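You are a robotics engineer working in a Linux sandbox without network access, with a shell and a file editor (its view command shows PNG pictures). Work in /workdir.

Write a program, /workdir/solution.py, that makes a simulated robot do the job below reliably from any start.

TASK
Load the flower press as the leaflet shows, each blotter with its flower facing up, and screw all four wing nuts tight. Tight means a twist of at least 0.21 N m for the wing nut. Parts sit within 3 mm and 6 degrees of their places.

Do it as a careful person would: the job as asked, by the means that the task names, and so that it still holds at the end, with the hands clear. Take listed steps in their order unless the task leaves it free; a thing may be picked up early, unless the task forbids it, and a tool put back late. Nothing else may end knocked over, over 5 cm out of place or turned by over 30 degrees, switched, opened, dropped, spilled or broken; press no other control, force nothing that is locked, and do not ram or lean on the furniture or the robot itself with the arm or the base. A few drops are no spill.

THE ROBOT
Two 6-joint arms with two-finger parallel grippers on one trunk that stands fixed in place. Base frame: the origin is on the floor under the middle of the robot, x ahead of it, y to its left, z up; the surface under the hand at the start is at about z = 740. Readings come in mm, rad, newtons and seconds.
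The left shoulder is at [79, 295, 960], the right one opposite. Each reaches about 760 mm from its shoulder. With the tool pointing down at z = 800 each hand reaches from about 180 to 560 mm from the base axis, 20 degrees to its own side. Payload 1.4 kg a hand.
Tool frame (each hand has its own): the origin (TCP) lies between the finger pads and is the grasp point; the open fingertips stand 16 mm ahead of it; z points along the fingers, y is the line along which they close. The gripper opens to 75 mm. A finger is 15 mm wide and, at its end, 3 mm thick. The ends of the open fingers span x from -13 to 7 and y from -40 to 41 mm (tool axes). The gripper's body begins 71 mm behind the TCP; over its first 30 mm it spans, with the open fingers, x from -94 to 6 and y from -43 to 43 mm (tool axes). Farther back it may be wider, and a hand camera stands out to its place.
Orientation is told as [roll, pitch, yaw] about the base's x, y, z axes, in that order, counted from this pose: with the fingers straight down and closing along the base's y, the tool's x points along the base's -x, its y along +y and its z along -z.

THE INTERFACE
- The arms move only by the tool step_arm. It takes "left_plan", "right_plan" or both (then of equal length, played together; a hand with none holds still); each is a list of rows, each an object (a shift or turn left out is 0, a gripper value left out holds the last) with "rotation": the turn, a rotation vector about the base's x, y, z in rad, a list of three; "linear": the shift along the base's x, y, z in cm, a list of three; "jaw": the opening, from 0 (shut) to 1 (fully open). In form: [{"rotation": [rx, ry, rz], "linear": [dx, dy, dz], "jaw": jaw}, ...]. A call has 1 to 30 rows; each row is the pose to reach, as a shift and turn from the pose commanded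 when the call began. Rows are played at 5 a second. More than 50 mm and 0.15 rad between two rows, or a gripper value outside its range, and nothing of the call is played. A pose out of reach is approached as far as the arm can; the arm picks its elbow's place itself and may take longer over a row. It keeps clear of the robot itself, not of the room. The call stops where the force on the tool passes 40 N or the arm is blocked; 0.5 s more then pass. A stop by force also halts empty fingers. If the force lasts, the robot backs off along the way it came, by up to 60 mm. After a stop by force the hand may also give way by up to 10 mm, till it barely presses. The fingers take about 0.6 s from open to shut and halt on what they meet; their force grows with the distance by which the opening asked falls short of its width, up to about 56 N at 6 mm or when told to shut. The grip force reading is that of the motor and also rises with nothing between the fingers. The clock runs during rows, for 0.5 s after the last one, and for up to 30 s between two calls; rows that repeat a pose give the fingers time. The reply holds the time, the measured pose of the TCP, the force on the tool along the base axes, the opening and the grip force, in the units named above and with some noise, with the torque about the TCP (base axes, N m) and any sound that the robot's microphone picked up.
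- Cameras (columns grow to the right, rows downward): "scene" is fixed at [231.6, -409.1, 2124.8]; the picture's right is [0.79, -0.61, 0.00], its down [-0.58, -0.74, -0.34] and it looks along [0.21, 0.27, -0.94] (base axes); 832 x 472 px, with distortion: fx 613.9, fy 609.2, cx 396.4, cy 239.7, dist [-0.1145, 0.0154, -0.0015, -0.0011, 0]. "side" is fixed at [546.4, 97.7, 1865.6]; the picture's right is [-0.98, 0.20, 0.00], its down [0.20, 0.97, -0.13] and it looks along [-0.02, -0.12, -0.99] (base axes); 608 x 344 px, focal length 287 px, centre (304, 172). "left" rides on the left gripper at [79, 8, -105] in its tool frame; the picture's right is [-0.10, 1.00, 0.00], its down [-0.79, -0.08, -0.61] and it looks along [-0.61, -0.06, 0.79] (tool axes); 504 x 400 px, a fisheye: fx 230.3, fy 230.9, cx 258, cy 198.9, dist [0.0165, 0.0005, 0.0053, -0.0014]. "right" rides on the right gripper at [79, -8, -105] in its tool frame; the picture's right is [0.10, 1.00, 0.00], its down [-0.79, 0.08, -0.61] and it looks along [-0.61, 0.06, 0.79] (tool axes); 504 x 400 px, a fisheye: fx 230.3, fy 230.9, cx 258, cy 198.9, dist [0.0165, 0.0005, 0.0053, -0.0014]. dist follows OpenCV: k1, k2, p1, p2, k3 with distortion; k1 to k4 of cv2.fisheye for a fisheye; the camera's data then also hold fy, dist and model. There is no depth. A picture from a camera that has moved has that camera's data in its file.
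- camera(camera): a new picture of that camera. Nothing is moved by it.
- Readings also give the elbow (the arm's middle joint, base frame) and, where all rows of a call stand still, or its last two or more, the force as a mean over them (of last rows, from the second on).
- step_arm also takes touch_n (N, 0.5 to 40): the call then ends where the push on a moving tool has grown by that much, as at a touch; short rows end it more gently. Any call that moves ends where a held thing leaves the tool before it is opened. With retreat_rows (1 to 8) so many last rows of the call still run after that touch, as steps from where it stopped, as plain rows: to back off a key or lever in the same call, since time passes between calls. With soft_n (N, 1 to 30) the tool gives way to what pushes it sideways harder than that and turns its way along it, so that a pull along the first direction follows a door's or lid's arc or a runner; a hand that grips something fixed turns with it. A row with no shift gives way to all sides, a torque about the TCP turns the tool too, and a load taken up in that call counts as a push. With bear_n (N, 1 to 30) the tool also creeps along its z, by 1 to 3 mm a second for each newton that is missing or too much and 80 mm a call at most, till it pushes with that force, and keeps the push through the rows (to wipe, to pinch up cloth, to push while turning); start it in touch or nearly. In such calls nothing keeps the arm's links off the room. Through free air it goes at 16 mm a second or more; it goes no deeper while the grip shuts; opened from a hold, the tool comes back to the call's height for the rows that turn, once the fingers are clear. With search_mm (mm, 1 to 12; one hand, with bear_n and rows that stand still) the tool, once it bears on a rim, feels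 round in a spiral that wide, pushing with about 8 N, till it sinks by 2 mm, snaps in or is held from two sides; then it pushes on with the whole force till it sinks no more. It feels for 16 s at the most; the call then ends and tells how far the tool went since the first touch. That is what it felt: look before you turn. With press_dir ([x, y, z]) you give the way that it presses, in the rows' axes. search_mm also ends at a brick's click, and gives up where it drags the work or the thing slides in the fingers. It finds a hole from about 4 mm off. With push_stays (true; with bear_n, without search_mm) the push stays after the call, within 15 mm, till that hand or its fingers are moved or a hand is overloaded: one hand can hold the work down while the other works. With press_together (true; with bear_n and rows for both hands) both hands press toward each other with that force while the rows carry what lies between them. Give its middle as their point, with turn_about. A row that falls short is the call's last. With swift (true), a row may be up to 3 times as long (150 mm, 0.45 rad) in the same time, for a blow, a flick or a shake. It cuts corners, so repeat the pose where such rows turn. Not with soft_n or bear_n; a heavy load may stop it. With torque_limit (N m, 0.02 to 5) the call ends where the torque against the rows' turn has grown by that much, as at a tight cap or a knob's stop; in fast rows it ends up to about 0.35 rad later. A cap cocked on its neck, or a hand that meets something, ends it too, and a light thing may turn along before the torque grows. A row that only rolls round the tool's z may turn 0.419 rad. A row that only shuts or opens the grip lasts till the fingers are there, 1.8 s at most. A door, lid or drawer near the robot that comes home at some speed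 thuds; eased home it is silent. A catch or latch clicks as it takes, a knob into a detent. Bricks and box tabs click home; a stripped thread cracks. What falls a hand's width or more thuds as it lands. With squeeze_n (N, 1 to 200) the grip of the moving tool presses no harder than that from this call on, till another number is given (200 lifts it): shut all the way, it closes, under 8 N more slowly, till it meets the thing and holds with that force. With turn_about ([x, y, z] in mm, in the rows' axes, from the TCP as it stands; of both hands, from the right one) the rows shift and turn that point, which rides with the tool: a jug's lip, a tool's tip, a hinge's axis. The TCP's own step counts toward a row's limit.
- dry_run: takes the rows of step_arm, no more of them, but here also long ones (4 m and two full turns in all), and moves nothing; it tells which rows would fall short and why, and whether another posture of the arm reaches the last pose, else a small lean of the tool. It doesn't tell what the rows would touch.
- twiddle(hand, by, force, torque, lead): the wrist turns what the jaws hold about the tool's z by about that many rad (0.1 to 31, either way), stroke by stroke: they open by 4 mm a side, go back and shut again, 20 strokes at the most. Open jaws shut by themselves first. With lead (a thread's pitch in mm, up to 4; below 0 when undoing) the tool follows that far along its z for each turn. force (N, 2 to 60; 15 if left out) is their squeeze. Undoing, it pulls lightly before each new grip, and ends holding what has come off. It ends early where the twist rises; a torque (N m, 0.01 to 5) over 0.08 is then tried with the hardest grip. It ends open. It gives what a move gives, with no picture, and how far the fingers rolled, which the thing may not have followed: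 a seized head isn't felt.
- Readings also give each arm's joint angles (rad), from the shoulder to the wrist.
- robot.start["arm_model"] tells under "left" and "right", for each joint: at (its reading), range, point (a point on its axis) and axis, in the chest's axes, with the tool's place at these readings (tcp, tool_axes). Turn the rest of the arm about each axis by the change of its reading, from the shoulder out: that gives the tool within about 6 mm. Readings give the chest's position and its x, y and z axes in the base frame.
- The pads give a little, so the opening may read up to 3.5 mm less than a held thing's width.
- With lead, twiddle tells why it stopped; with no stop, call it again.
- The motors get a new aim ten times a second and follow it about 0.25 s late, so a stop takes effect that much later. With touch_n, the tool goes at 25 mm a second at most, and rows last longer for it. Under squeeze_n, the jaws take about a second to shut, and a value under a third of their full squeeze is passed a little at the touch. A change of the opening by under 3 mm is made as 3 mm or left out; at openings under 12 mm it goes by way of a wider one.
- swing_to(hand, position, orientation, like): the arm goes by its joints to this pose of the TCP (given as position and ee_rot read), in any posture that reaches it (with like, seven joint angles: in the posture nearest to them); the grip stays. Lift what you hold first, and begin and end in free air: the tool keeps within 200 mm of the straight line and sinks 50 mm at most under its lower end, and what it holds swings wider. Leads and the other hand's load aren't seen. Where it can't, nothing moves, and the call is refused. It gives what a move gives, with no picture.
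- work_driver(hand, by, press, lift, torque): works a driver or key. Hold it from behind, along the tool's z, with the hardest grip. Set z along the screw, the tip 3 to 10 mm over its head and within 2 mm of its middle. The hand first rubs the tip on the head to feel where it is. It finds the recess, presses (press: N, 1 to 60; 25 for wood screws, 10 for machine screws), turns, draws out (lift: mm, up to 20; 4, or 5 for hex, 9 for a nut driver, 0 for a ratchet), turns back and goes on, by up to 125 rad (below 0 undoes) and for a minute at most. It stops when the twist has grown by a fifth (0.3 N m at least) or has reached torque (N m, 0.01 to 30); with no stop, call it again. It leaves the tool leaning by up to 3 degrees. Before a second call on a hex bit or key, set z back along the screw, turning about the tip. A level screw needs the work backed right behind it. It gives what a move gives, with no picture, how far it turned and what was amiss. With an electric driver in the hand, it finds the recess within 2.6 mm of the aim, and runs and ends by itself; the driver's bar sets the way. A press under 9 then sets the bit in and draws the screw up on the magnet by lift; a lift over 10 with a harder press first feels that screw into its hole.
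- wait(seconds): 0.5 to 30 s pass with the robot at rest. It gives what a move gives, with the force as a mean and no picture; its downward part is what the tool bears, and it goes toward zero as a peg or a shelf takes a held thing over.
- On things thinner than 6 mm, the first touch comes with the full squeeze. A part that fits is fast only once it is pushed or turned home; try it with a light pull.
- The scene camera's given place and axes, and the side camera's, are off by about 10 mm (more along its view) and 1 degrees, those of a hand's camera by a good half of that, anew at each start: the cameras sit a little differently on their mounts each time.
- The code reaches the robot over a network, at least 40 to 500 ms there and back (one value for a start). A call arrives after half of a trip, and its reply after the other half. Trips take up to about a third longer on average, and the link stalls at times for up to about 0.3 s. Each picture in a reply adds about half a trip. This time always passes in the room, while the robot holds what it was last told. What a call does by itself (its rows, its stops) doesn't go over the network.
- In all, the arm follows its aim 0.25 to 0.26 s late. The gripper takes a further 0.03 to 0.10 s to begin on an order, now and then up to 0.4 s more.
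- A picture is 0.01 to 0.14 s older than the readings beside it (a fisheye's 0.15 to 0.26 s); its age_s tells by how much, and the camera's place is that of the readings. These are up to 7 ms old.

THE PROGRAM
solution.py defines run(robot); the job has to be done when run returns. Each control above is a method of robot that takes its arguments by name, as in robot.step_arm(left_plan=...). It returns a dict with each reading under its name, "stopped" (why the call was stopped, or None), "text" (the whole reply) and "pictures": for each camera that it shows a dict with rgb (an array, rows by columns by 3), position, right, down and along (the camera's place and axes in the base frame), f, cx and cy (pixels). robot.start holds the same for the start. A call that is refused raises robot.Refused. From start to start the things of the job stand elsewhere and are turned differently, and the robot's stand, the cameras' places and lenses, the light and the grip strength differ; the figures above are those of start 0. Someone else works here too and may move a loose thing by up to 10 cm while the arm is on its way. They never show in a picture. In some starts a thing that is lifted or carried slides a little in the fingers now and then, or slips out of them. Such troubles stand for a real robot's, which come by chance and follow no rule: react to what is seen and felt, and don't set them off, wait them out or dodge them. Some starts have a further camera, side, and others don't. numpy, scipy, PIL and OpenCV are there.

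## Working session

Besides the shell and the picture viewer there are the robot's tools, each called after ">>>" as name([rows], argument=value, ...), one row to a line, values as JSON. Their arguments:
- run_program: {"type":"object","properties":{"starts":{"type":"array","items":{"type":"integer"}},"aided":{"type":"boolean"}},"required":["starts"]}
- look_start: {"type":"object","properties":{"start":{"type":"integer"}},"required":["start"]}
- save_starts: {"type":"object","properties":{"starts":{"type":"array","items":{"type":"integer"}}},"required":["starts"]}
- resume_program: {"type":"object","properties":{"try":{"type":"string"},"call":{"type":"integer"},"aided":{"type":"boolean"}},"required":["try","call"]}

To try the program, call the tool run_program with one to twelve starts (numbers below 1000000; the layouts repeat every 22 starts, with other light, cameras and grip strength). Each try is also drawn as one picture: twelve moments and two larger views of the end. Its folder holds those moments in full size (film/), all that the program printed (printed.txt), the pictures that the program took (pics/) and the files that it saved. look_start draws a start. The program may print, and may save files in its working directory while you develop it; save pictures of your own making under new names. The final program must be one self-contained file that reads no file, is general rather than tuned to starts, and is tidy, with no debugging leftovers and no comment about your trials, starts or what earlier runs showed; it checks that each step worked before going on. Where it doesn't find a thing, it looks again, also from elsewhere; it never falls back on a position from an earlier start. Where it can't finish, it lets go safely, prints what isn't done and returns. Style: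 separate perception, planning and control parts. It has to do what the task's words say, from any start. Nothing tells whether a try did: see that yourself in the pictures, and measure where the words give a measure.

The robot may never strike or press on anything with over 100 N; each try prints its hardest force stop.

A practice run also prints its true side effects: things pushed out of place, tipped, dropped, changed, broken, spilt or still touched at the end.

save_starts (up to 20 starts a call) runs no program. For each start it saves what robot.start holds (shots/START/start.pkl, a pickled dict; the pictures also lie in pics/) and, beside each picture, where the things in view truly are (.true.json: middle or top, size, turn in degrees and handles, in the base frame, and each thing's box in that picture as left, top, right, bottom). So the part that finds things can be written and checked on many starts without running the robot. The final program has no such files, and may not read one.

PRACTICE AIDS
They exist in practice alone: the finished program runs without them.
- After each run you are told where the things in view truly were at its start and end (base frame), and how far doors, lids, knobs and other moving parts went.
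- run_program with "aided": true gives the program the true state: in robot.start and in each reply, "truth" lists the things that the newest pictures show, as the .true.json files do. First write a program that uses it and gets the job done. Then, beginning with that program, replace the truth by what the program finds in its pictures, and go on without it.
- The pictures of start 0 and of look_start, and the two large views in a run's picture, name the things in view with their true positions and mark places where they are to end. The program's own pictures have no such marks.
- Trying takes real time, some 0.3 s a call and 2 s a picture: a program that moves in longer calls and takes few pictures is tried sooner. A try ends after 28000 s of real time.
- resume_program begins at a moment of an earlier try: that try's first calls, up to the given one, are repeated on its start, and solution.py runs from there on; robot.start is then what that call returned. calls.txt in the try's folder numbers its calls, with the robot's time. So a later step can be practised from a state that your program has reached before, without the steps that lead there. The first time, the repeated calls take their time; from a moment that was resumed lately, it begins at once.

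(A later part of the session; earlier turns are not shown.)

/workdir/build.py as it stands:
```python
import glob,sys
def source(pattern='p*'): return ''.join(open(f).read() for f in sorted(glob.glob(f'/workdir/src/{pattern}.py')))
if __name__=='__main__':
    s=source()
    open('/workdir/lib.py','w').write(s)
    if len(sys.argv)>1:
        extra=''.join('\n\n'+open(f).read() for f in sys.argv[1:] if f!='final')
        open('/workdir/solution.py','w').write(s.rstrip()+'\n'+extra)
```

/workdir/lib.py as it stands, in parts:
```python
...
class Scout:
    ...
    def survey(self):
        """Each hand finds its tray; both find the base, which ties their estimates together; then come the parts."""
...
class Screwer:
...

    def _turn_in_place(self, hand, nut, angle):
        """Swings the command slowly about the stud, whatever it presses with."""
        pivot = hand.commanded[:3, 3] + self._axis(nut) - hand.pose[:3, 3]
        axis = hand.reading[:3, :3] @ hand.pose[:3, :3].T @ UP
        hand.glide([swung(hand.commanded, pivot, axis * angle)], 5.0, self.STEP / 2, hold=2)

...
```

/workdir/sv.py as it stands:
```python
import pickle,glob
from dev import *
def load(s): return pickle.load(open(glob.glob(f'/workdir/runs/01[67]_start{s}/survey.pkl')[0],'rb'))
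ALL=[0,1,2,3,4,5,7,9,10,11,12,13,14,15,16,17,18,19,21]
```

```bash
cd /workdir; cat src/p7*.py; cat harness.py; cat stub.sh; cat x2.py; cat tr.py ss.py off.py
```

```text
# ======================================================================================
# The job
# ======================================================================================

class Job:
    """Goes through the leaflet's steps, and after a setback makes the hands free and tries the step again."""

    TRIES = 8

    def __init__(self, robot):
        self.scene = Scene(robot.start)
        self.finder = Finder(self.scene)
        self.crew = Crew(robot, self.finder)
        self.scout, self.handler, self.screwer = (skill(self.finder, self.crew) for skill in (Scout, Handler, Screwer))
        self.troubles = (Setback, robot.Refused)
        self.base_way, self.placed = [], {}
        steps = leaflet_steps()
        nuts = [index for index, (kind, _) in enumerate(steps) if kind == "nut"]
        self.steps = steps
        self.to_do = [("find the kit", self.scout.survey)]
        for index, (kind, seat) in enumerate(steps):
            self.to_do.append((f"put the {self._name(index)} on", functools.partial(self._load, index)))
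            if kind == "nut":
                self.to_do.append((f"run the {self._name(index)} down", functools.partial(self._run_down, index)))
        for verb, index in itertools.product(("tighten", "retighten"), nuts):
            self.to_do.append((f"{verb} the {self._name(index)}", functools.partial(self._tighten, index)))
        self.to_do.append(("slide the press back", self._return_base))

    def _name(self, index):
        kind, seat = self.steps[index]
        end = "" if kind in PLATES else "far " if seat[0, 3] > 0 else "near "
        return f"{end}{'left' if seat[1, 3] > 0 else 'right'} {kind}"

    def carry_out(self):
        while self.to_do:
            title, action = self.to_do[0]
            for _ in range(self.TRIES):
                try:
                    action()
                    break
                except self.troubles as trouble:
                    print(f"While trying to {title}: {trouble}.")
                    self.free_hands()
            else:
                return
            self.to_do.pop(0)

    def free_hands(self):
        """Sets down what a hand still holds, and lifts both clear with open fingers."""
        for hand in self.crew.hands:
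            for remedy in (self._set_down, self._withdraw):
                try:
                    remedy(hand)
                except self.troubles as trouble:
                    print(f"While freeing the {hand.name} hand: {trouble}.")

    def _set_down(self, hand):
        if hand.held:
            hand.shift(max(TRAVEL_Z - hand.pose[2, 3], 0))
        if hand.held and hand.arm.opening > 3:
            self.handler.put_down(hand, hand.pose[:2, 3], self.base_way)

    def _withdraw(self, hand):
        if hand.held:
            self.scene.lose(hand.held)
        if hand.pose[2, 3] < TRAVEL_Z - 15:
            hand.glide([hand.reading], 10.0)
            hand.set_opening(min(hand.arm.opening + 10, FULL_OPENING))
            hand.shift(TRAVEL_Z - hand.pose[2, 3])

    def _bring_base(self):
        """Makes sure that the base is known and stands where the hands can work on it."""
        scene = self.scene
        self.scout.find("tray", 2)
        self.scout.find("base")
        for _ in range(8):
            poses = base_route(scene)
            if abs(scene.base.position[0] - WORK_X) < 20 and abs(yaw_of(scene.base.pose)) < 0.3 and abs(poses[-1][1, 3] - poses[0][1, 3]) < 45:
                return
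            self.base_way = self.base_way or poses
            obstacles = in_the_way(scene, poses)
            if obstacles:
                self._set_aside(obstacles[0], poses)
            else:
                self.handler.slide_base(poses)
        raise Setback("the base doesn't come within reach")

    def _set_aside(self, body, reserved=()):
        """Moves the body to bare table in front, as upright as can be; first its neighbour, if that hems it in."""
        scene = self.scene
        if body.kind in BRASS and not self.finder.is_settled(body):
            self.scout.inspect(body)
        grasps = [] if lying_on(scene, body) else grasps_of(scene, body)
        if not grasps:
            others = lying_on(scene, body) or [other for other in scene.loose(*PLATES, *BRASS) if other is not body]
            gaps = [Relief([other]).gap(apply(body.pose, body.points)).min() for other in others]
            grasps = grasps_of(scene, others[int(np.argmin(gaps))]) if others and min(gaps) < 25 else []
        if not grasps:
            scene.lose(body)
            raise Setback(f"there is no way to take the {body.kind}")
        self.handler.pick(grasps[0])
        hand, body = self.crew.call(grasps[0].arm), grasps[0].body
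        near = (300.0, 0.0) if body.kind in PLATES else (350.0, 0.5 * (body.position[1] + scene.base.position[1]))
        self.handler.put_down(hand, np.array(near), [*self.base_way, *reserved])
        if body.kind in BRASS:
            self.scout.inspect(body)
        else:
            hand.look(INVENTORY)

    def _load(self, index):
        scene, (kind, seat) = self.scene, self.steps[index]
        for _ in range(8):
            self._bring_base()
            self.scout.find(kind)
            place = (scene.base.pose @ seat)[:3, 3]
            bodies = sorted(scene.loose(kind), key=lambda body: np.linalg.norm(body.position - place) + 150 * lies_over(body))
            if np.linalg.norm((bodies[0].position - place) * [1, 1, 0.4]) < 4 and lean_of(bodies[0].pose) < 0.1:
                scene.reset(bodies[0], make_pose(place, bodies[0].pose[:3, :3]), spread(0.5, 2, 0.005, 0.01), scene.base)
                self.placed[index] = bodies[0]
                return
            if kind in BRASS and not self.finder.is_settled(bodies[0]):
                self.scout.inspect(bodies[0])
                continue
            plan = next(filter(None, (plan_loading(scene, body, seat) for body in bodies[:4 if kind in PLATES else 1])), None)
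            if plan is None:
                self._set_aside(bodies[0])
                continue
            grasp, turned_seat = plan
            self.handler.pick(grasp)
            self.handler.thread(self.crew.call(grasp.arm), turned_seat)
            self.placed[index] = grasp.body
            return
        raise Setback(f"the {kind} doesn't come to lie so that it can be put on")

    def _run_down(self, index):
        self._bring_base()
        self.screwer.run_down(self.placed[index], self.steps[index][1])

    def _tighten(self, index):
        self._bring_base()
        self.screwer.tighten(self.placed[index])

    def _return_base(self):
        """Slides the press back the way it came, as far as that is free, and stops short of the leaflet."""
        self.scout.find("base")
        others = self.scene.relief(*self.scene.riding_on(self.scene.base))
        poses = list(itertools.takewhile(lambda pose: others.gap(base_outline(pose)).min() > 2, self.base_way[:1:-1]))
        if poses:
            nearest = int(np.argmin([np.linalg.norm(pose[:3, 3] - self.scene.base.position) for pose in poses]))
            self.handler.slide_base([self.scene.base.pose] + poses[nearest:])

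    def finish(self):
        self.free_hands()
        for hand in self.crew.hands:
            try:
                self.crew.park(hand)
            except self.troubles as trouble:
                print(f"While parking the {hand.name} hand: {trouble}.")
        if self.to_do:
            print("Not done: " + "; ".join(title for title, _ in self.to_do) + ".")
        else:
            print("The press is loaded and all four wing nuts are tight.")


def run(robot):
    job = Job(robot)
    try:
        job.carry_out()
    finally:
        job.finish()
"""dev harness: trace, snapshots, checkpoints. solution.py = stub that calls harness.run"""
import sys, os, pickle, time, traceback, json
sys.path.insert(0,'/workdir')
import lib
from dev import *
TR=None; R=None; JOB=None; CFG={}
def log(*a):
    TR.write('#%d '%R.n+' '.join(str(x) for x in a)+'\n'); TR.flush()
def where():
    return '>'.join(f.name for f in traceback.extract_stack() if f.filename.endswith('lib.py') and f.name not in('run','carry_out','look','play','glide','<lambda>','_see'))
def ints(v): return '['+','.join('%.0f'%x for x in v)+']'
def f1(v): return '['+','.join('%.1f'%x for x in np.ravel(v))+']'
class Rec:
    def __init__(self,robot):
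        self.r=robot; self.start=robot.start; self.Refused=robot.Refused; self.n=0; self.last=robot.start; self.lastpic={}; self.clock=0
    def __reduce__(self): return (int,())
    def __getattr__(self,k):
        f=getattr(self.r,k)
        def g(**kw):
            try: rep=f(**kw)
            except self.Refused as e:
                self.n+=1; log('REFUSED',e,where()); raise
            self.n+=1; self.clock=rep.get('clock',self.clock)
            if k=='camera': self.lastpic=rep; return rep
            self.last=rep
            extra=[l for l in rep['text'].split('\n') if not l.startswith(('left','right','chest','clock','head'))]
            h='left' if 'left_plan' in kw else 'right'
            log('   mv',h[0],len(kw.get(h+'_plan',[])),f1(rep[h+'_position']),'w%.1f'%rep[h+'_width'],'F',ints(rep[h+'_force']),'T%.2f'%rep[h+'_torque'][2],where(),*(['!!',rep.get('stopped'),extra] if extra or rep.get('stopped') else []))
            return rep
        return g
ABS=[]
_abs=Scene.absorb
def absorb(self,view,arm,bodies,*a):
    r=_abs(self,view,arm,bodies,*a); c='a' if len(bodies)>len(self.riding_on(self.base)) or not bodies else bodies[0].kind[0]; ABS.append((c.upper() if r>=(a[0] if a else .4) else c)+('%d'%(r*100) if c=='a' else '')); return r
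Scene.absorb=absorb
def light(sc):
    ix={m:i for i,m in enumerate(sc.members)}
    return sc.covariance[np.triu_indices(len(sc.covariance))],[{k:(ix.get(v) if k=='carrier' else v) for k,v in vars(m).items() if k not in('boxes','edges','parts','points') or isinstance(m,Arm)} for m in sc.members]
_look=Hand.look
def look(self,seek=()):
    sc=self.scene; before=set(sc.known()); t=time.process_time()
    pickle.dump(light(sc),open('c/l%04d.pkl'%(R.n+1),'wb')); ref=min(sc.known() or [self],key=lambda b:np.linalg.norm(b.pose[:3,3]-self.pose[:3,3])+1e3*(b is self.held)); p0=inverse(ref.pose)@self.pose; del ABS[:]
    _look(self,seek)
    inn=twist_between(p0,inverse(ref.pose)@self.pose)
    now=set(sc.known()); truth=R.lastpic.get('truth')
    s='look %s %s'%(self.name[0],where())+''.join(' +'+b.kind+ints(b.position) for b in now-before)+''.join(' -'+b.kind+ints(b.position) for b in before-now)
    s+=' | '+' '.join('%s%.2f'%(b.kind[:3],b.support) for b in sc.known() if b.seen>10 and (b.support<0.5 or b is sc.base or b is self.held))
    b=self.held
    if b is not None: s+=' | held '+f1(b.local[:3,3])
    if b is not None and b is not sc.base and sc.base.found and np.linalg.norm(b.position-sc.base.position)<130:
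        loc=inverse(sc.base.pose)@b.pose; s+=' rel '+f1(loc[:3,3])+' lean%.0f'%np.degrees(lean_of(loc))
        if truth:
            tb=versus(sc.base,truth); tt=versus(b,truth)
            if tb and tt:
                B=level_pose(*(np.array(tb[0]['centre'])-[0,0,34]),np.radians(tb[0]['yaw'])); B=B@level_pose(0,0,0,np.pi/2*round(wrap(yaw_of(sc.base.pose)-yaw_of(B))/(np.pi/2)))
                s+=' true '+f1(apply(inverse(B),tt[0]['centre']))+' tilt%.0f'%tt[0]['tilt']
    log(s,'inn%.1f/%.1f'%(np.linalg.norm(inn[:3]),57.3*np.linalg.norm(inn[3:])),''.join(ABS),'%.1fs'%(time.process_time()-t))
    self.view.blockers=sc.blockers(); im=draw(self.view,sc.known(),1.5); cv2.putText(im,'%d %s'%(R.n,where()[-50:]),(6,20),0,0.55,(255,255,255),2)
    cv2.imwrite('s/%04d.jpg'%R.n,im,[cv2.IMWRITE_JPEG_QUALITY,85])
    if truth: open('truth.jsonl','a').write(json.dumps([R.n,[(t['name'],t['centre'],t['yaw'],t['tilt']) for t in truth]])+'\n')
Hand.look=look
_desc=Hand.descend
def desc(self,goal,*a,**k):
    l0=self.lag.copy(); z0=self.pose[2,3]; _desc(self,goal,*a,**k); log('   desc',self.name[0],'from %.0f'%(z0-goal[2,3]),'miss',f1(twist_between(goal,self.pose)*[1,1,1,57.3,57.3,57.3]),'used',f1(l0[:3]),'lag',f1(twist_between(self.reading,self.commanded)[:3]))
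Hand.descend=desc
_si=Setback.__init__
def sinit(self,*a): _si(self,*a); log('SETBACK',*a,where())
Setback.__init__=sinit
_pick=Handler.pick
def pick(self,g):
    log('PICK',g.body.kind,ints(g.body.position),'lean%.0f'%np.degrees(lean_of(g.body.pose)),'L' if g.arm is self.scene.arms['left'] else 'R','pitch%.2f along%d depth%.1f slack%d width%.1f padx%.1f head%.2f'%(g.pitch,g.along,g.depth,g.slack,g.width,g.pad_x,heading_of(g.pose)))
    return _pick(self,g)
Handler.pick=pick
_cal=Hand.calibrate_camera
def cal(self):
    n=self.arm.mount; s=_cal(self); log('CAL',self.name,'%.2f'%s,f1(twist_between(n,self.arm.mount)*[1,1,1,57.3,57.3,57.3])); return s
Hand.calibrate_camera=cal
class Stop(BaseException): pass
class Steps(list):
    def pop(self,i):
        r=list.pop(self,i); checkpoint(); return r
def checkpoint():
    j=JOB
    if not j.to_do: return
    views=[h.view for h in j.crew.hands]; tr=j.troubles; j.troubles=None
    for h in j.crew.hands: h.view=None
    pickle.dump((R.n,j),open('c/%04d.pkl'%R.n,'wb')); j.troubles=tr
    for h,v in zip(j.crew.hands,views): h.view=v
    log('STEP',j.to_do[0][0],'t=%d'%R.clock)
    if CFG.get('stop') and CFG['stop'] in j.to_do[0][0]: raise Stop()
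def run(robot,**cfg):
    global TR,R,JOB
    CFG.update(cfg); os.makedirs('s',exist_ok=True); os.makedirs('c',exist_ok=True)
    TR=open('trace.txt','w'); R=Rec(robot); t0=time.time()
    if cfg.get('resume'):
        R.n,JOB=pickle.load(open('/workdir/runs/'+cfg['resume']+'.pkl','rb')); JOB.troubles=(Setback,robot.Refused)
        for h in JOB.crew.hands: h.robot=R; h.take_in(robot.start)
    else:
        JOB=Job(R); JOB.to_do=Steps(JOB.to_do)
    if cfg.get('tries'): JOB.TRIES=cfg['tries']
    try:
        if cfg.get('script'): cfg['script'](JOB,R,log)
        else: JOB.carry_out()
        del JOB.to_do[1:]; JOB.finish()
    except Stop: print('stopped on purpose')
    except Exception: print(traceback.format_exc()[-1200:]); log('CRASH',traceback.format_exc())
    print('calls',R.n,'clock %d real %d'%(R.clock,time.time()-t0))
#!/bin/bash
# usage: stub.sh "resume='021_start7/c/0100',stop='washer'"
cd /workdir && python build.py && cat > solution.py <<F
import os, sys
os.environ['OMP_NUM_THREADS']='1'
sys.path.insert(0,'/workdir')
import harness
def run(robot): harness.run(robot,$1)
F
python -c "import harness"
from dev import *
def righting(job):
    sc=job.scene
    for _ in range(14):
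        job._bring_base(); job.scout.find('nut',4)
        todo=[b for b in sc.loose('nut') if not job.finder.is_settled(b)]
        if todo: job.scout.inspect(todo[0]); continue
        todo=[b for b in sc.loose('nut') if lies_over(b)]
        if not todo: return
        job._set_aside(todo[0])
    raise Setback('too long')
def script(job,R,log):
    job.to_do.insert(1,('right nuts',functools.partial(righting,job)))
    job.carry_out()
# tr.py run a b [filter]: compact trace
import sys,glob,re
f=glob.glob('/workdir/runs/'+sys.argv[1]+'*')[0]+'/trace.txt'; a,b=int(sys.argv[2]),int(sys.argv[3]); flt=sys.argv[4] if len(sys.argv)>4 else None
for l in open(f):
    m=re.match(r'#(\d+) ',l)
    if not m or not a<=int(m[1])<=b or (flt and not re.search(flt,l)): continue
    l=re.sub(r'\S*>(\w+>\w+)',r'\1',l); l=re.sub(r' +',' ',l); l=re.sub(r' [\d.]+s$','',l.rstrip()); l=re.sub(r'; the commanded pose.*','',l); l=l.replace('-0.0','0').replace('.0,',',').replace('.0]',']')
    print(l[1:210])
# contact sheet of snapshots: ss.py run n1 n2 ... | a-b
import sys,glob,cv2,numpy as np,os
run=glob.glob('/workdir/runs/'+sys.argv[1]+'*')[0]; have=sorted(int(os.path.basename(f)[:4]) for f in glob.glob(run+'/s/*.jpg')); ns=[]
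for a in sys.argv[2:]:
    if '-' in a: lo,hi=map(int,a.split('-')); ns+=[n for n in have if lo<=n<=hi]
    else: ns.append(int(a))
ims=[cv2.imread(run+'/s/%04d.jpg'%n) for n in ns]; k=2 if len(ims)<=4 else 3 if len(ims)<=9 else 4
while len(ims)%k: ims.append(ims[0]*0)
im=np.vstack([np.hstack(ims[i:i+k]) for i in range(0,len(ims),k)]); s=min(1,1600/im.shape[1])
cv2.imwrite('/workdir/v/a.png',cv2.resize(im,None,fx=s,fy=s,interpolation=cv2.INTER_AREA)); print(ns)
"""offline: rebuild scene/finder as they stood before a look"""
import glob,json,os,sys,time
from dev import *
def rundir(r): return glob.glob('/workdir/runs/'+r+'*')[0]
def looks(r): return sorted(int(os.path.basename(f)[1:5]) for f in glob.glob(rundir(r)+'/c/l*.pkl'))
def cams(r): return [int(l.split()[0]) for l in open(rundir(r)+'/calls.txt') if 'camera' in l]
def picture(r,n):
    d=rundir(r); fs=sorted((f for f in glob.glob(d+'/pics/*.png') if not os.path.basename(f).startswith('000')),key=lambda f:int(os.path.basename(f).split('_')[0]))
    f=fs[cams(r).index(n)]; p=json.load(open(f[:-4]+'.json')); p['rgb']=cv2.imread(f)[...,::-1]; return p,os.path.basename(f).split('_')[1][:-4]
START=pickle.load(open('/workdir/shots/8/start.pkl','rb'))
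def before(r,n):
    sc=Scene(START); tri,ms=pickle.load(open(rundir(r)+'/c/l%04d.pkl'%n,'rb'))[:2]
    C=np.zeros(sc.covariance.shape); C[np.triu_indices(len(C))]=tri; sc.covariance=C+np.triu(C,1).T
    for m,d in zip(sc.members,ms):
        for k,v in d.items(): setattr(m,k,(None if v is None else sc.members[v]) if k=='carrier' else v)
    for m in sc.inventory: m.boxes,m.edges=shape_of(m.kind)
    fd=Finder(sc); fd.linked=True; p,h=picture(r,n); arm=sc.arms[h]
    return sc,fd,arm,sc.view_from(arm,p)
def truth(r,n):
    for l in open(rundir(r)+'/truth.jsonl'):
        k,T=json.loads(l)
        if k==n: return [dict(name=a,centre=np.array(b),yaw=c,tilt=d) for a,b,c,d in T]
def sup(sc): return ' '.join('%s%.2f'%(b.kind[:2],b.support) for b in sc.known() if b.seen>10)
```

View /workdir/start0/pics/000_side.png

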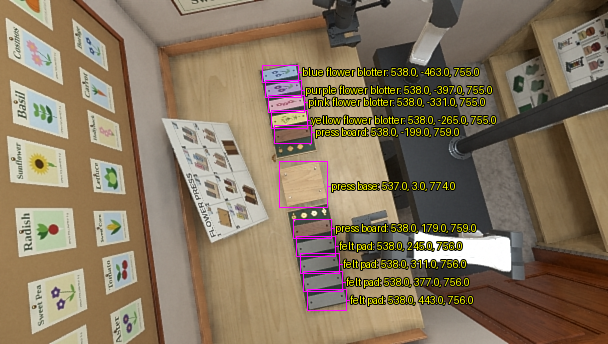

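```bash
cd /workdir; ls runs | tail -12; python tr.py 026_start0 0 2000 'PICK|SETBACK|STEP|CAL' | head -60; cat dev.py
```

```text
023_start6
023_start8
024_start1
024_start20
024_start7
024_start8
026_start0
026_start11
026_start13
026_start2
026_start4
026_start7
9 CAL left 0.66 [-7.6,2.3,5.3,0.1,-0.1,-0.2]
20 CAL right 0.68 [-4.2,8,6.4,0,0.1,-0.1]
37 STEP right nuts t=75
60 PICK nut [635,-125,745] lean123 R pitch0.60 along0 depth1.1 slack13 width31.0 padx3.5 head0.80
71 SETBACK the fingers don't get round the nut _set_aside>pick
81 PICK nut [596,-149,753] lean0 R pitch0.42 along0 depth5.7 slack13 width31.0 padx0.0 head1.06
112 SETBACK there is no way to take the nut _set_aside
123 PICK nut [613,-120,750] lean122 R pitch-0.48 along0 depth2.5 slack13 width31.0 padx-3.5 head2.38
126 SETBACK the nut lies otherwise than planned for pick>check
129 PICK nut [613,-120,750] lean127 R pitch0.60 along0 depth7.5 slack13 width23.5 padx3.5 head1.06
151 SETBACK the nut isn't where it was seen _set_aside>inspect
import lib
from lib import *
import common as C, pickle
np.set_printoptions(precision=2,suppress=True,linewidth=200)
def draw(view,bodies,s=2.0):
    im=cv2.resize(np.clip(view.rgb,0,255).astype(np.uint8)[...,::-1],None,fx=s,fy=s,interpolation=cv2.INTER_CUBIC)
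    p=lay_probes(view,bodies)
    if p is not None:
        ws=p.search(5).match(np.zeros(len(p.points)),1.5)[1]
        for u,w in zip(p.pixels,ws/p.weight):
            cv2.circle(im,tuple((((u+.5)*s-.5)*8).round().astype(int).tolist()),7,(0,255,0) if w>0.4 else (0,200,255) if w>0.12 else (0,0,255),-1,cv2.LINE_AA,3)
    return im
def sheet(ims,n,name='v/a.png'):
    ims=list(ims)
    while len(ims)%n: ims.append(ims[0]*0)
    cv2.imwrite('/workdir/'+name,np.vstack([np.hstack(ims[i:i+n]) for i in range(0,len(ims),n)]))
def kind_of(t):
    n=t['name']
    for k in ('felt','board','yellow','pink','purple','blue','washer','nut','base'):
        if k in n: return k
def centre_of(b): return apply(b.pose,[0,0,34]) if b.kind=='base' else b.position
def versus(b,truth):
    T=[t for t in truth if kind_of(t)==b.kind]
    if not T: return None
    t=min(T,key=lambda t:np.linalg.norm(t['centre']-centre_of(b))); return t,centre_of(b)-t['centre']
```

```bash
cd /workdir; python tr.py 026_start0 37 82 | cut -c1-200; python ss.py 026_start0 38-72
```

```text
37 look r survey>look_at | bas0.83 nut0.44 nut0.50 inn0.9/0.2 A83
37 STEP right nuts t=75
38 mv r 13 [474.9,4.6,867] w49.9 F [-1,-2,0] T01 travel>move
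39 look r _bring_base>slide_base | bas0.65 inn0.7/0.1 A82
40 mv r 7 [473.1,3.1,832.6] w49.9 F [-1,-1,0] T0.06 slide_base>descend
40 desc r from 35 miss [-0.7,-0.3,0.4,-0.1,0.2,0.1] used [0,0,0] lag [0.4,0.3,-0.7]
41 look r _bring_base>slide_base | bas0.59 nut0.37 inn0.4/0.1 A81
42 mv r 8 [473.1,3.7,799.8] w49.9 F [0,0,0] T0.02 settle>descend
42 desc r from 33 miss [-0.4,0.2,0.1,0.1,-0.1,0] used [0.4,0.3,-0.7] lag [0.8,0,-0.7]
43 mv r 2 [473.2,3.6,799.8] w68.5 F [1,0,1] T0.02 slide_base>set_opening
44 mv r 15 [414.5,2.6,800.1] w68.5 F [4,1,1] T0.02 slide_base>move
45 look r _bring_base>slide_base | bas0.49 | held [-47.8,-0.3,75.2] inn1.5/0.4 A75W
46 mv r 15 [337.3,4.1,799.9] w68.5 F [3,2,0] T0.04 slide_base>move
47 look r _bring_base>slide_base | bas0.47 | held [-47.7,-0.3,75.4] inn0.5/0.0 A63
48 mv r 12 [275.7,6.9,800.1] w68.5 F [3,1,-0] T0.04 slide_base>move
49 look r _bring_base>slide_base | bas0.49 | held [-47.6,-0.3,75.6] inn0.4/0.1 A51
50 mv r 5 [268.4,6.8,800.1] w68.5 F [4,1,1] T0.04 _bring_base>slide_base
51 mv r 5 [268.4,6.2,799.8] w68.5 F [-0,-2,-0] T01 _bring_base>slide_base
52 mv r 2 [268.7,6.2,800] w49.8 F [-2,-2,-0] T0.04 slide_base>set_opening
53 mv r 9 [267.6,6.7,868.8] w49.8 F [-1,-0,-1] T0.00 slide_base>shift
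54 look r _bring_base>slide_base | bas0.55 inn2.4/0.4 A61
55 mv r 21 [611.7,-158,820.2] w74.9 F [-2,0,0] T01 travel>move
56 look r inspect>look_at | tra0.40 bas0.82 was0.48 nut0.30 inn3.2/0.3 A73
57 mv r 18 [587.3,-107.6,844.9] w74.9 F [2,0,1] T0.02 travel>move
58 look r inspect>look_at | inn0.3/0.1 A88
59 mv r 10 [598.4,-126.6,819.3] w74.9 F [3,1,0] T04 travel>move
60 look r inspect>look_at | inn1.0/0.2 A80
60 PICK nut [635,-125,745] lean123 R pitch0.60 along0 depth1.1 slack13 width31.0 padx3.5 head0.80
61 mv r 13 [632.5,-121.2,822.1] w43.8 F [0,0,0] T01 travel>move
62 look r pick>check | nut0.38 was0.31 nut0.36 nut0.37 inn3.9/3.6 A65BN
63 mv r 7 [633.8,-122.2,792.4] w43.8 F [1,0,0] T04 pick>descend
63 desc r from 32 miss [0.4,0.7,2.3,0,-0.5,-0.1] used [0.7,0.1,-0.7] lag [0.2,-0.5,-3]
64 look r pick>check | tra0.49 boa0.29 inn3.2/4.0 A59b
65 mv r 8 [634.1,-123.7,773.8] w43.8 F [-2,0,-0] T02 settle>descend
65 desc r from 18 miss [0.8,-0.3,-0.3,-0.1,0.4,-0.2] used [0.2,-0.5,-3] lag [-0.6,-0.2,-2.7]
66 mv r 8 [634.2,-123.1,758.5] w43.8 F [-1,0,2] T0.01 settle>descend
66 desc r from 17 miss [0.8,0.2,1.3,0.2,-0.1,-0.1] used [-0.3,-0.3,-2.8] lag [-1.2,-0.6,-4.3]
67 look r _set_aside>pick | boa0.27 nut0.47 inn17.3/140.0 A53bNN
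68 mv r 19 [533.8,-151.1,769.9] w43.8 F [-4,-1,0] T04 settle>descend
68 desc r from -13 miss [-97.6,-18,-0.1,-0.2,0,-7.4] used [-0.8,-0.5,-2.8] lag [-8.7,-3.8,-9.6]
69 mv r 9 [529.3,-151.8,773] w43.8 F [-1,-0,0] T04 settle>descend
69 desc r from -0 miss [-102.1,-18.7,2.8,0.4,-0.4,-5.5] used [-5.5,-2.5,-2.8] lag [-8.7,-4.9,-13.1]
70 mv r 9 [527.1,-152.8,772.7] w43.8 F [-2,-0,1] T0.02 settle>descend
70 desc r from 3 miss [-104.3,-19.7,2.6,0.1,0,-5.4] used [-7.4,-3.9,-2.8] lag [-8.3,-5.3,-12.6]
71 mv r 9 [526.4,-153.2,773.2] w43.8 F [-1,0,1] T0.01 settle>descend
71 desc r from 3 miss [-105,-19.9,3.1,0.1,-0.1,-5.4] used [-7.9,-4.7,-2.8] lag [-8.1,-5.7,-13.2]
71 SETBACK the fingers don't get round the nut _set_aside>pick
72 mv r 5 [533.6,-149.2,781.2] w43.8 F [3,1,-0] T01 free_hands>_withdraw
73 mv r 2 [533.9,-148.7,783.3] w53.8 F [-0,0,-0] T0.02 _withdraw>set_opening
74 mv r 10 [532.5,-149.7,827.7] w53.8 F [2,1,-0] T01 _withdraw>shift
75 mv r 15 [616,-159.4,806.4] w74.9 F [1,1,1] T0.03 travel>move
76 mv r 4 [608,-167.4,820.9] w74.9 F [-4,0,0] T02 travel>move
77 look r inspect>look_at | tra0.38 bas0.79 was0.38 nut0.31 was0.12 inn2.9/0.3 A49a51A49BwWw
78 mv r 18 [586.8,-115.5,844.2] w74.9 F [2,1,0] T0.00 travel>move
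79 look r inspect>look_at | nut0.47 inn2.9/0.2 A78wW
80 mv r 11 [595.1,-132.2,825.8] w74.9 F [2,1,1] T01 travel>move
81 look r inspect>look_at | inn14.9/61.2 A62BNNWW
81 PICK nut [596,-149,753] lean0 R pitch0.42 along0 depth5.7 slack13 width31.0 padx0.0 head1.06
82 mv r 15 [593.3,-152.2,822.3] w43.8 F [0,-1,-0] T04 travel>move
[39, 41, 45, 47, 49, 54, 56, 58, 60, 62, 64, 67]
```

View /workdir/v/a.png

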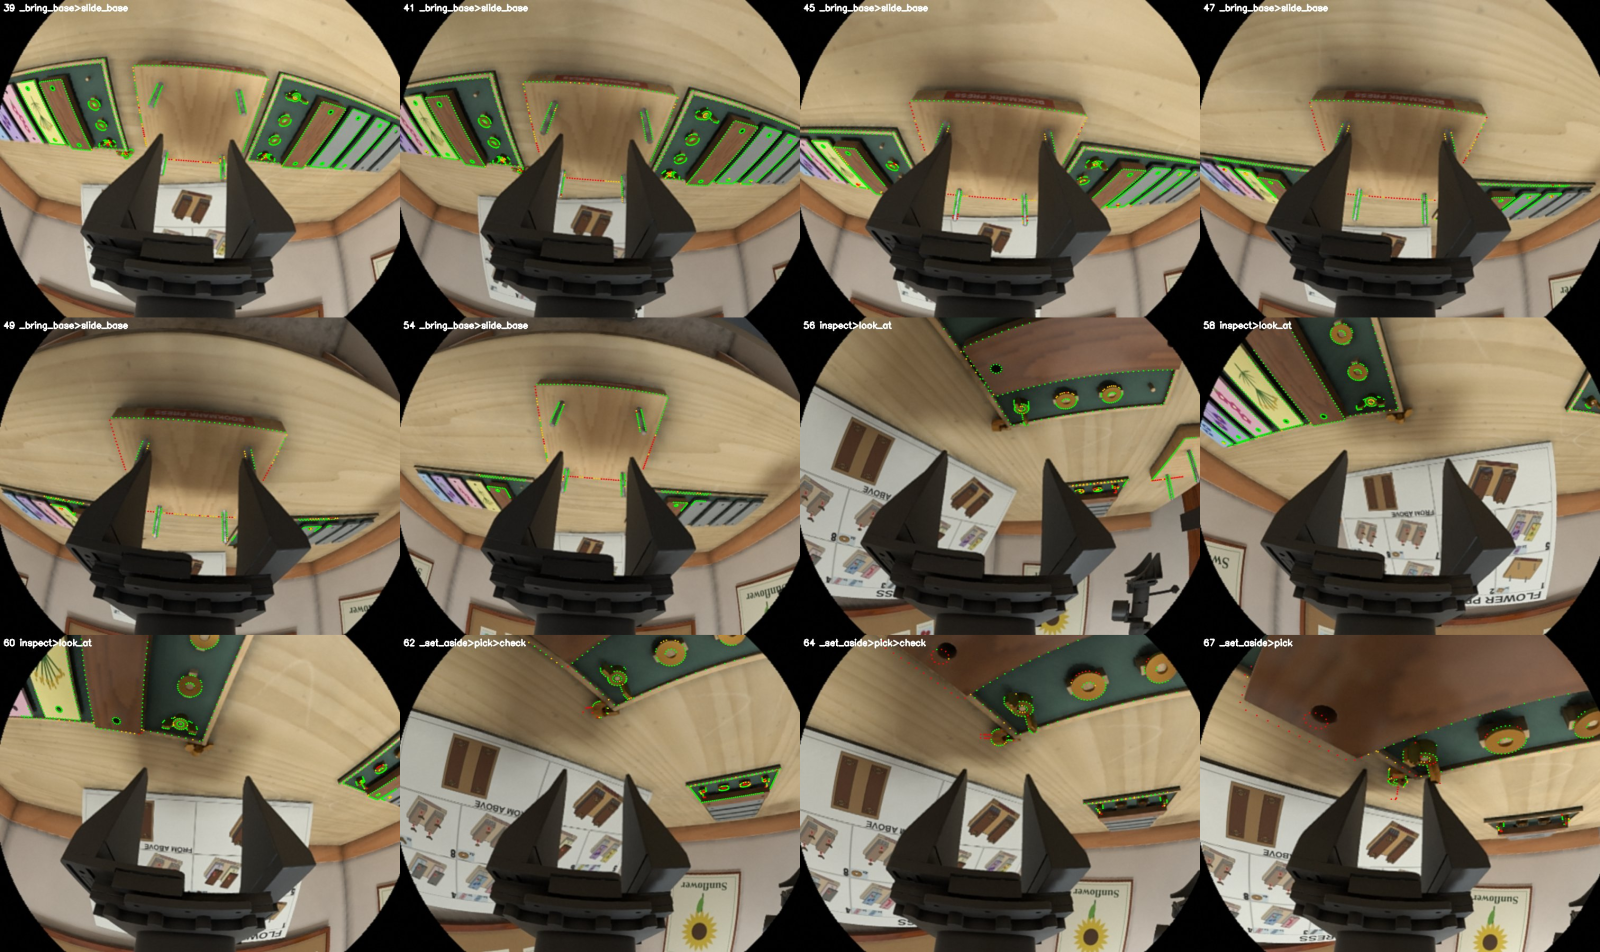

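```bash
cd /workdir; ls runs/026_start7; cat runs/026_start7/printed.txt; python tr.py 026_start7 0 3000 'STEP' | cut -c1-70 | tr '\n' ';'
```

```text
c
calls.txt
film
film.png
pics
printed.txt
s
solution.py
trace.txt
truth.jsonl
While trying to put the left pink on: the right hand stopped in row 11 (right hand): the held thing left the tool.
While trying to put the left board on: the board isn't where it should be.
The press is loaded and all four wing nuts are tight.
calls 1285 clock 2383 real 6723
37 STEP right nuts t=77;57 STEP put the left felt on t=113;83 STEP put the right felt on t=164;106 STEP put the left pink on t=205;143 STEP put the right blue on t=273;168 STEP put the left felt on t=323;202 STEP put the right felt on t=389;228 STEP put the left yellow on t=434;253 STEP put the right purple on t=481;278 STEP put the left board on t=524;333 STEP put the right board on t=625;357 STEP put the far left washer on t=670;386 STEP put the near left washer on t=720;413 STEP put the far right washer on t=765;436 STEP put the near right washer on t=806;463 STEP put the far left nut on t=854;489 STEP run the far left nut down t=899;561 STEP put the near left nut on t=1049;585 STEP run the near left nut down t=1091;658 STEP put the far right nut on t=1246;683 STEP run the far right nut down t=1288;756 STEP put the near right nut on t=1443;782 STEP run the near right nut down t=1486;854 STEP tighten the far left nut t=1633;890 STEP tighten the near left nut t=1697;945 STEP tighten the far right nut t=1791;1030 STEP tighten the near right nut t=1937;1131 STEP retighten the far left nut t=2109;1196 STEP retighten the near left nut t=2226;1218 STEP retighten the far right nut t=2265;1240 STEP retighten the near right nut t=2308;1262 STEP slide the press back t=2343;
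```

```bash
cd /workdir; for s in 2 4 11 13; do echo == $s; python tr.py 026_start$s 0 700 'PICK|SETBACK' | cut -c1-110 | head -24; done
```

```text
== 2
79 PICK nut [629,82,747] lean90 L pitch0.60 along0 depth5.6 slack13 width31.0 padx3.5 head01
102 PICK nut [355,135,745] lean123 L pitch-0.48 along0 depth2.5 slack13 width31.0 padx-3.5 head0.08
125 PICK nut [360,133,745] lean122 L pitch-0.48 along0 depth2.6 slack13 width31.0 padx-3.5 head03
149 PICK nut [360,134,745] lean123 L pitch-0.36 along0 depth2.6 slack13 width31.0 padx-3.5 head01
171 PICK nut [357,135,745] lean123 L pitch-0.36 along0 depth2.6 slack13 width31.0 padx-3.5 head02
193 PICK nut [358,135,745] lean123 L pitch-0.36 along0 depth2.7 slack13 width31.0 padx-3.5 head03
215 PICK nut [360,134,745] lean123 L pitch-0.36 along0 depth2.6 slack13 width31.0 padx-3.5 head00
237 PICK nut [360,134,745] lean122 L pitch-0.36 along0 depth2.7 slack13 width31.0 padx-3.5 head0.00
260 PICK nut [357,134,745] lean124 L pitch-0.36 along0 depth2.6 slack13 width31.0 padx-3.5 head03
282 PICK nut [359,135,745] lean123 L pitch-0.36 along0 depth2.6 slack13 width31.0 padx-3.5 head01
304 PICK nut [358,135,745] lean123 L pitch-0.36 along0 depth2.6 slack13 width31.0 padx-3.5 head04
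326 PICK nut [359,133,745] lean123 L pitch-0.36 along0 depth2.6 slack13 width31.0 padx-3.5 head04
349 SETBACK too long
352 PICK nut [359,133,745] lean123 L pitch-0.36 along0 depth2.6 slack13 width31.0 padx-3.5 head01
374 PICK nut [358,136,745] lean123 L pitch-0.36 along0 depth2.6 slack13 width31.0 padx-3.5 head01
396 PICK nut [358,134,745] lean123 L pitch-0.36 along0 depth2.7 slack13 width31.0 padx-3.5 head03
418 PICK nut [358,136,745] lean124 L pitch-0.36 along0 depth2.6 slack13 width31.0 padx-3.5 head0.01
440 PICK nut [359,135,745] lean122 L pitch-0.36 along0 depth2.7 slack13 width31.0 padx-3.5 head01
462 PICK nut [358,134,745] lean123 L pitch-0.36 along0 depth2.6 slack13 width31.0 padx-3.5 head0.01
484 PICK nut [358,135,745] lean123 L pitch-0.36 along0 depth2.6 slack13 width31.0 padx-3.5 head03
506 PICK nut [358,136,745] lean122 L pitch-0.36 along0 depth2.7 slack13 width31.0 padx-3.5 head03
529 PICK nut [358,136,745] lean123 L pitch-0.36 along0 depth2.7 slack13 width31.0 padx-3.5 head02
552 PICK nut [357,134,745] lean123 L pitch-0.36 along0 depth2.6 slack13 width31.0 padx-3.5 head03
574 PICK nut [358,135,745] lean123 L pitch-0.36 along0 depth2.6 slack13 width31.0 padx-3.5 head03
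== 4
85 PICK nut [543,113,752] lean93 L pitch0.12 along0 depth2.0 slack13 width31.0 padx3.5 head0.63
103 SETBACK the left hand stopped in row 11 (left hand): the held thing left the tool travel>move
118 PICK nut [587,199,745] lean121 L pitch0.00 along0 depth3.4 slack13 width29.3 padx0.0 head1.78
140 PICK nut [338,158,745] lean124 L pitch-0.24 along0 depth2.8 slack13 width31.0 padx-3.5 head-1.12
162 PICK nut [341,211,745] lean123 L pitch-0.36 along0 depth2.6 slack13 width31.0 padx-3.5 head03
184 PICK nut [344,165,745] lean123 L pitch-0.36 along0 depth2.6 slack13 width31.0 padx-3.5 head01
206 PICK nut [343,223,745] lean123 L pitch-0.36 along0 depth2.6 slack13 width31.0 padx-3.5 head-0.20
228 PICK nut [343,181,745] lean123 L pitch-0.36 along0 depth2.6 slack13 width31.0 padx-3.5 head0.01
251 PICK nut [342,195,745] lean123 L pitch-0.36 along0 depth2.6 slack13 width31.0 padx-3.5 head02
274 PICK nut [341,195,745] lean123 L pitch-0.36 along0 depth2.7 slack13 width31.0 padx-3.5 head0.02
296 PICK nut [341,210,745] lean123 L pitch-0.36 along0 depth2.6 slack13 width31.0 padx-3.5 head01
318 PICK nut [343,225,745] lean123 L pitch-0.36 along0 depth2.6 slack13 width31.0 padx-3.5 head0.00
341 PICK nut [343,226,745] lean123 L pitch-0.36 along0 depth2.6 slack13 width31.0 padx-3.5 head01
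363 PICK nut [343,225,745] lean123 L pitch-0.36 along0 depth2.6 slack13 width31.0 padx-3.5 head0.02
385 SETBACK too long
388 PICK nut [342,179,745] lean123 L pitch-0.36 along0 depth2.6 slack13 width31.0 padx-3.5 head02
410 PICK nut [342,224,745] lean123 L pitch-0.36 along0 depth2.6 slack13 width31.0 padx-3.5 head02
432 PICK nut [343,179,745] lean122 L pitch-0.36 along0 depth2.6 slack13 width31.0 padx-3.5 head03
454 PICK nut [343,225,745] lean123 L pitch-0.36 along0 depth2.6 slack13 width31.0 padx-3.5 head0.02
476 PICK nut [342,224,745] lean123 L pitch-0.36 along0 depth2.6 slack13 width31.0 padx-3.5 head01
498 PICK nut [343,180,745] lean123 L pitch-0.36 along0 depth2.6 slack13 width31.0 padx-3.5 head0.02
520 PICK nut [343,196,745] lean123 L pitch-0.36 along0 depth2.6 slack13 width31.0 padx-3.5 head01
542 PICK nut [342,195,745] lean123 L pitch-0.36 along0 depth2.6 slack13 width31.0 padx-3.5 head02
564 PICK nut [342,164,745] lean123 L pitch-0.36 along0 depth2.6 slack13 width31.0 padx-3.5 head-0.27
== 11
52 PICK nut [519,42,746] lean92 R pitch0.60 along0 depth4.7 slack13 width31.0 padx3.5 head1.58
116 SETBACK the nut isn't where it was seen inspect
137 SETBACK the nut isn't where it was seen inspect
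158 PICK nut [520,273,752] lean90 L pitch0.00 along0 depth2.7 slack13 width31.0 padx0.0 head-0.34
167 SETBACK the left hand stopped in row 2 (left hand): the held thing left the tool pick>set_opening
170 PICK nut [519,271,751] lean93 L pitch0.00 along0 depth2.4 slack13 width29.9 padx0.0 head-0.22
173 SETBACK the nut isn't where it should be pick>check
== 13
71 PICK purple [539,-296,755] lean0 R pitch0.12 along0 depth5.5 slack13 width46.0 padx0.0 head0.00
89 PICK pink [539,-229,755] lean0 R pitch0.12 along0 depth5.5 slack13 width46.0 padx0.0 head0.00
106 SETBACK there is no way to take the nut _set_aside
111 SETBACK there is no way to take the nut _set_aside
113 SETBACK there is no way to take the nut _set_aside
115 SETBACK there is no way to take the nut _set_aside
```

```bash
cd /workdir; cat > k1.py <<'E'
import pickle,glob,numpy as np,json
seen={}
for f in sorted(glob.glob('runs/01[67]_start*/survey.pkl')):
    s=int(f.split('start')[1].split('/')[0]); st,L=pickle.load(open(f,'rb')); d={}
    for e in L:
        for t in e['truth'] or []:
            d.setdefault(t['name'],[]).append(t) if not any(np.linalg.norm(np.array(t['centre'])-u['centre'])<3 for u in d.get(t['name'],[])) else None
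    nuts=[t for k in d for t in d[k] if 'nut' in k]; w=[t for k in d for t in d[k] if 'washer' in k]
    ws=sorted([t['centre'] for t in w],key=lambda c:c[1])
    print(s,'washers',len(w),[tuple(np.round(c[:2]).astype(int)) for c in (ws[0],ws[-1])] if ws else '',' nuts',len(nuts),[(*np.round(t['centre']).astype(int).tolist(),round(t['yaw']),round(t['tilt'])) for t in nuts if t['tilt']>5])
print(nuts[0])
E
python k1.py | sed 's/np.int64//g'; cat d3.py | head -40
```

```text
0 washers 4 [((518), (-144)), ((558), (124))]  nuts 1 []
1 washers 4 [((472), (-195)), ((508), (74))]  nuts 1 []
10 washers 4 [((514), (-35)), ((558), (224))]  nuts 1 []
11 washers 4 [((418), (5)), ((458), (274))]  nuts 1 [(340, 324, 746, -85, 122)]
12 washers 4 [((535), (5)), ((558), (274))]  nuts 1 []
2 washers 4 [((502), (-198)), ((558), (74))]  nuts 1 []
3 washers 4 [((550), (-98)), ((508), (174))]  nuts 1 []
4 washers 4 [((468), (-144)), ((508), (125))]  nuts 1 [(540, 113, 751, 127, 90)]
5 washers 4 [((514), (-92)), ((558), (174))]  nuts 1 []
7 washers 4 [((544), (-188)), ((558), (74))]  nuts 1 []
9 washers 4 [((521), (-194)), ((558), (74))]  nuts 1 []
13 washers 2 [((518), (224)), ((558), (224))]  nuts 3 [(435, -23, 746, 68, 90)]
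14 washers 4 [((493), (-194)), ((558), (74))]  nuts 3 []
15 washers 4 [((458), (-141)), ((508), (124))]  nuts 1 [(552, 107, 751, -9, 90)]
16 washers 4 [((495), (-137)), ((558), (124))]  nuts 1 []
17 washers 4 [((387), (8)), ((458), (274))]  nuts 1 []
18 washers 4 [((499), (-47)), ((558), (224))]  nuts 1 [(464, 208, 751, -100, 90)]
19 washers 4 [((556), (14)), ((558), (274))]  nuts 1 []
21 washers 4 [((518), (6)), ((558), (274))]  nuts 1 []
{'name': 'wing nut', 'centre': [478.0, 274.0, 753.0], 'size': [32.0, 13.0, 16.0], 'yaw': -90.0, 'tilt': 0, 'foot_top_z': [745.0, 761.0]}
from sv import *
import sys
F=pickle.load(open('fitted.pkl','rb'))
def mosaic(s,step=2.0,z=746,xr=(260,760),yr=(-640,660)):
    views,bodies,truth=F[s]
    P=np.stack(np.meshgrid(np.arange(xr[1],xr[0],-step),np.arange(yr[1],yr[0],-step),[z],indexing='ij'),-1)[:,:,0]
    best=np.zeros(P.shape[:2]); out=np.zeros(P.shape); br=np.zeros(P.shape[:2])
    for v,tp in views:
        px=v.project(P); g=np.stack(np.meshgrid(np.arange(0,504,4.),np.arange(0,400,4.)),-1)
        hit=np.isfinite(first_hits(apply(inverse(tp),v.eye),v.rays(g).reshape(-1,3)@tp[:3,:3],hand_boxes(75))).reshape(g.shape[:2])
        m=cv2.resize(cv2.dilate(hit.astype(np.float32),np.ones((5,5))),(504,400))
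        d=P-v.eye; w=v.shows(px)*(v.sample(px,m)<0.2)*np.abs(d[...,2])/np.linalg.norm(d,axis=-1)**3
        im=v.sample(px,v.rgb.astype(np.float32))/v.table_colour*[190,170,135]
        k=w>best; out[k]=im[k]; best[k]=w[k]
    return np.clip(out,0,255).astype(np.uint8)[...,::-1].copy()
if __name__=='__main__':
    ims=[]
    for s in map(int,sys.argv[1].split(',')):
        m=mosaic(s,1.7); cv2.putText(m,str(s),(5,25),0,0.9,(0,0,255),2); ims.append(m)
    sheet(ims,2)
```

```bash
cd /workdir; cat all5.sh; cut -c1-260 o1.txt | head -30; cut -c1-260 o2.txt | head -30
```

```text
export OMP_NUM_THREADS=1; python build.py; (python d5.py 0,1,2,3,4,5,7,9,10,11 > o1.txt 2>&1 &  python d5.py 12,13,14,15,16,17,18,19,21 > o2.txt 2>&1; wait); cat o1.txt o2.txt | cut -c1-260
0 +Tbffff +Tbbppy +B L1/0.55 + + + +nww +ww + + + + + + | missing nut nut nut bad 0.7s
1 +Tbffff +Tbbppy +B L1/0.54 + + +n +ww +nww + + + + + + | missing nut nut bad nut?[326, -203, 747]/94 0.6s
2 +Tbffff +Tbbppy +B L1/0.50 + + + +w +nww + + + + + + | missing nut nut washer nut bad 0.5s
3 +Tffff +Tbbppy +B L1/0.54 + +bn + +nww +w + + + + + + | missing nut washer nut bad 0.6s
4 +Tbffff +Tbbppy +B L1/0.56 + +w +nw +w +w + + + + + + | missing nut nut nut bad 0.6s
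5 +Tbffff +Tbbppy +B L1/0.60 + + + +nww + + + + + + + | missing nut washer nut washer nut bad 0.6s
7 +Tbffff +Tbbppy +B L1/0.57 + + + +w +nnww + + + + + + | missing nut washer nut bad 0.5s
9 +Tbfff +Tbbppy +B L1/0.52 + +f + +nw +nww + + + + + + | missing nut washer nut bad was[5,-4,-7]1/0 0.6s
10 +Tbffff +Tbbppy +B L1/0.74 + + + +nnwww +nw + + + + + + | missing nut bad nut?[600, 210, 752]/90 0.6s
11 +Tbffff +Tbbppy +B L1/0.87 + + + +nnnwwww + + + + + + + | missing nut bad nut?[518, 43, 747]/91 nut?[375, 6, 752]/95 nut?[520, 273, 751]/90 0.6s
12 +Tbffff +Tbbppy +B L0/0.70 + + L0/0.65 + + L0/0.49 + + L0/0.79 + + L0/0.00 + + L0/0.76 + | missing washer nut washer nut washer nut washer nut bad 0.6s
13 +Tbfff +Tbbppy +B L1/0.67 + + + +fnnnww + + + + + + + | missing washer washer nut bad was[5,1,-7]3/0 was[6,0,-7]2/0 nut[0,-1,-2]90/0 0.9s
14 +Tbffff +Tbppy +B L1/0.53 + + +b +nw +nnww + + + + + + | missing washer nut bad 0.7s
15 +Tbffff +Tbbppy +B L1/0.59 + +w +nw +nw +nw + + + + + + | missing nut bad 0.7s
16 +Tbffff +Tbbppy +B L1/0.53 + + +n +nnw +ww + + + + + + | missing washer nut bad nut?[609, 107, 752]/86 0.6s
17 +Tbffff +Tbbppy +B L0/0.69 + + L0/0.67 + + L0/0.68 + + L0/0.70 + + L0/0.89 + + L0/0.63 + | missing washer nut washer nut washer nut washer nut bad bas[5,-1,0]0/0 0.6s
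18 +Tbffff +Tbbppy +B L1/0.69 + + + +nww +w + + + + + + | missing nut nut washer nut bad 0.7s
19 +Tbffff +Tbppy +B L0/0.61 + + L0/0.57 + + L0/0.50 + + L0/0.79 + + L0/1.00 + + L0/0.67 + | missing board washer nut washer nut washer nut washer nut bad bas[9,0,0]0/0 0.6s
21 +Tbfff +Tbppy +B L0/0.72 + + L0/0.54 + + L0/0.61 + + L0/0.86 + + L0/0.00 + + L0/0.70 + | missing felt board washer nut washer nut washer nut washer nut bad bas[-5,-7,0]0/0 fel[-1,-5,0]0/0 boa[-2,-5,0]0/0 0.7s
```

```bash
cd /workdir; python tr.py 026_start7 854 1000 'mv' | grep -v 'travel\|descend' | awk '{print $1,$5,$6,$8,$9,$10}' | sed 's/_turn_in_place/turn/; s/tighten>//' | head -100 | column -c 200
```

```text
bash: column: command not found
```

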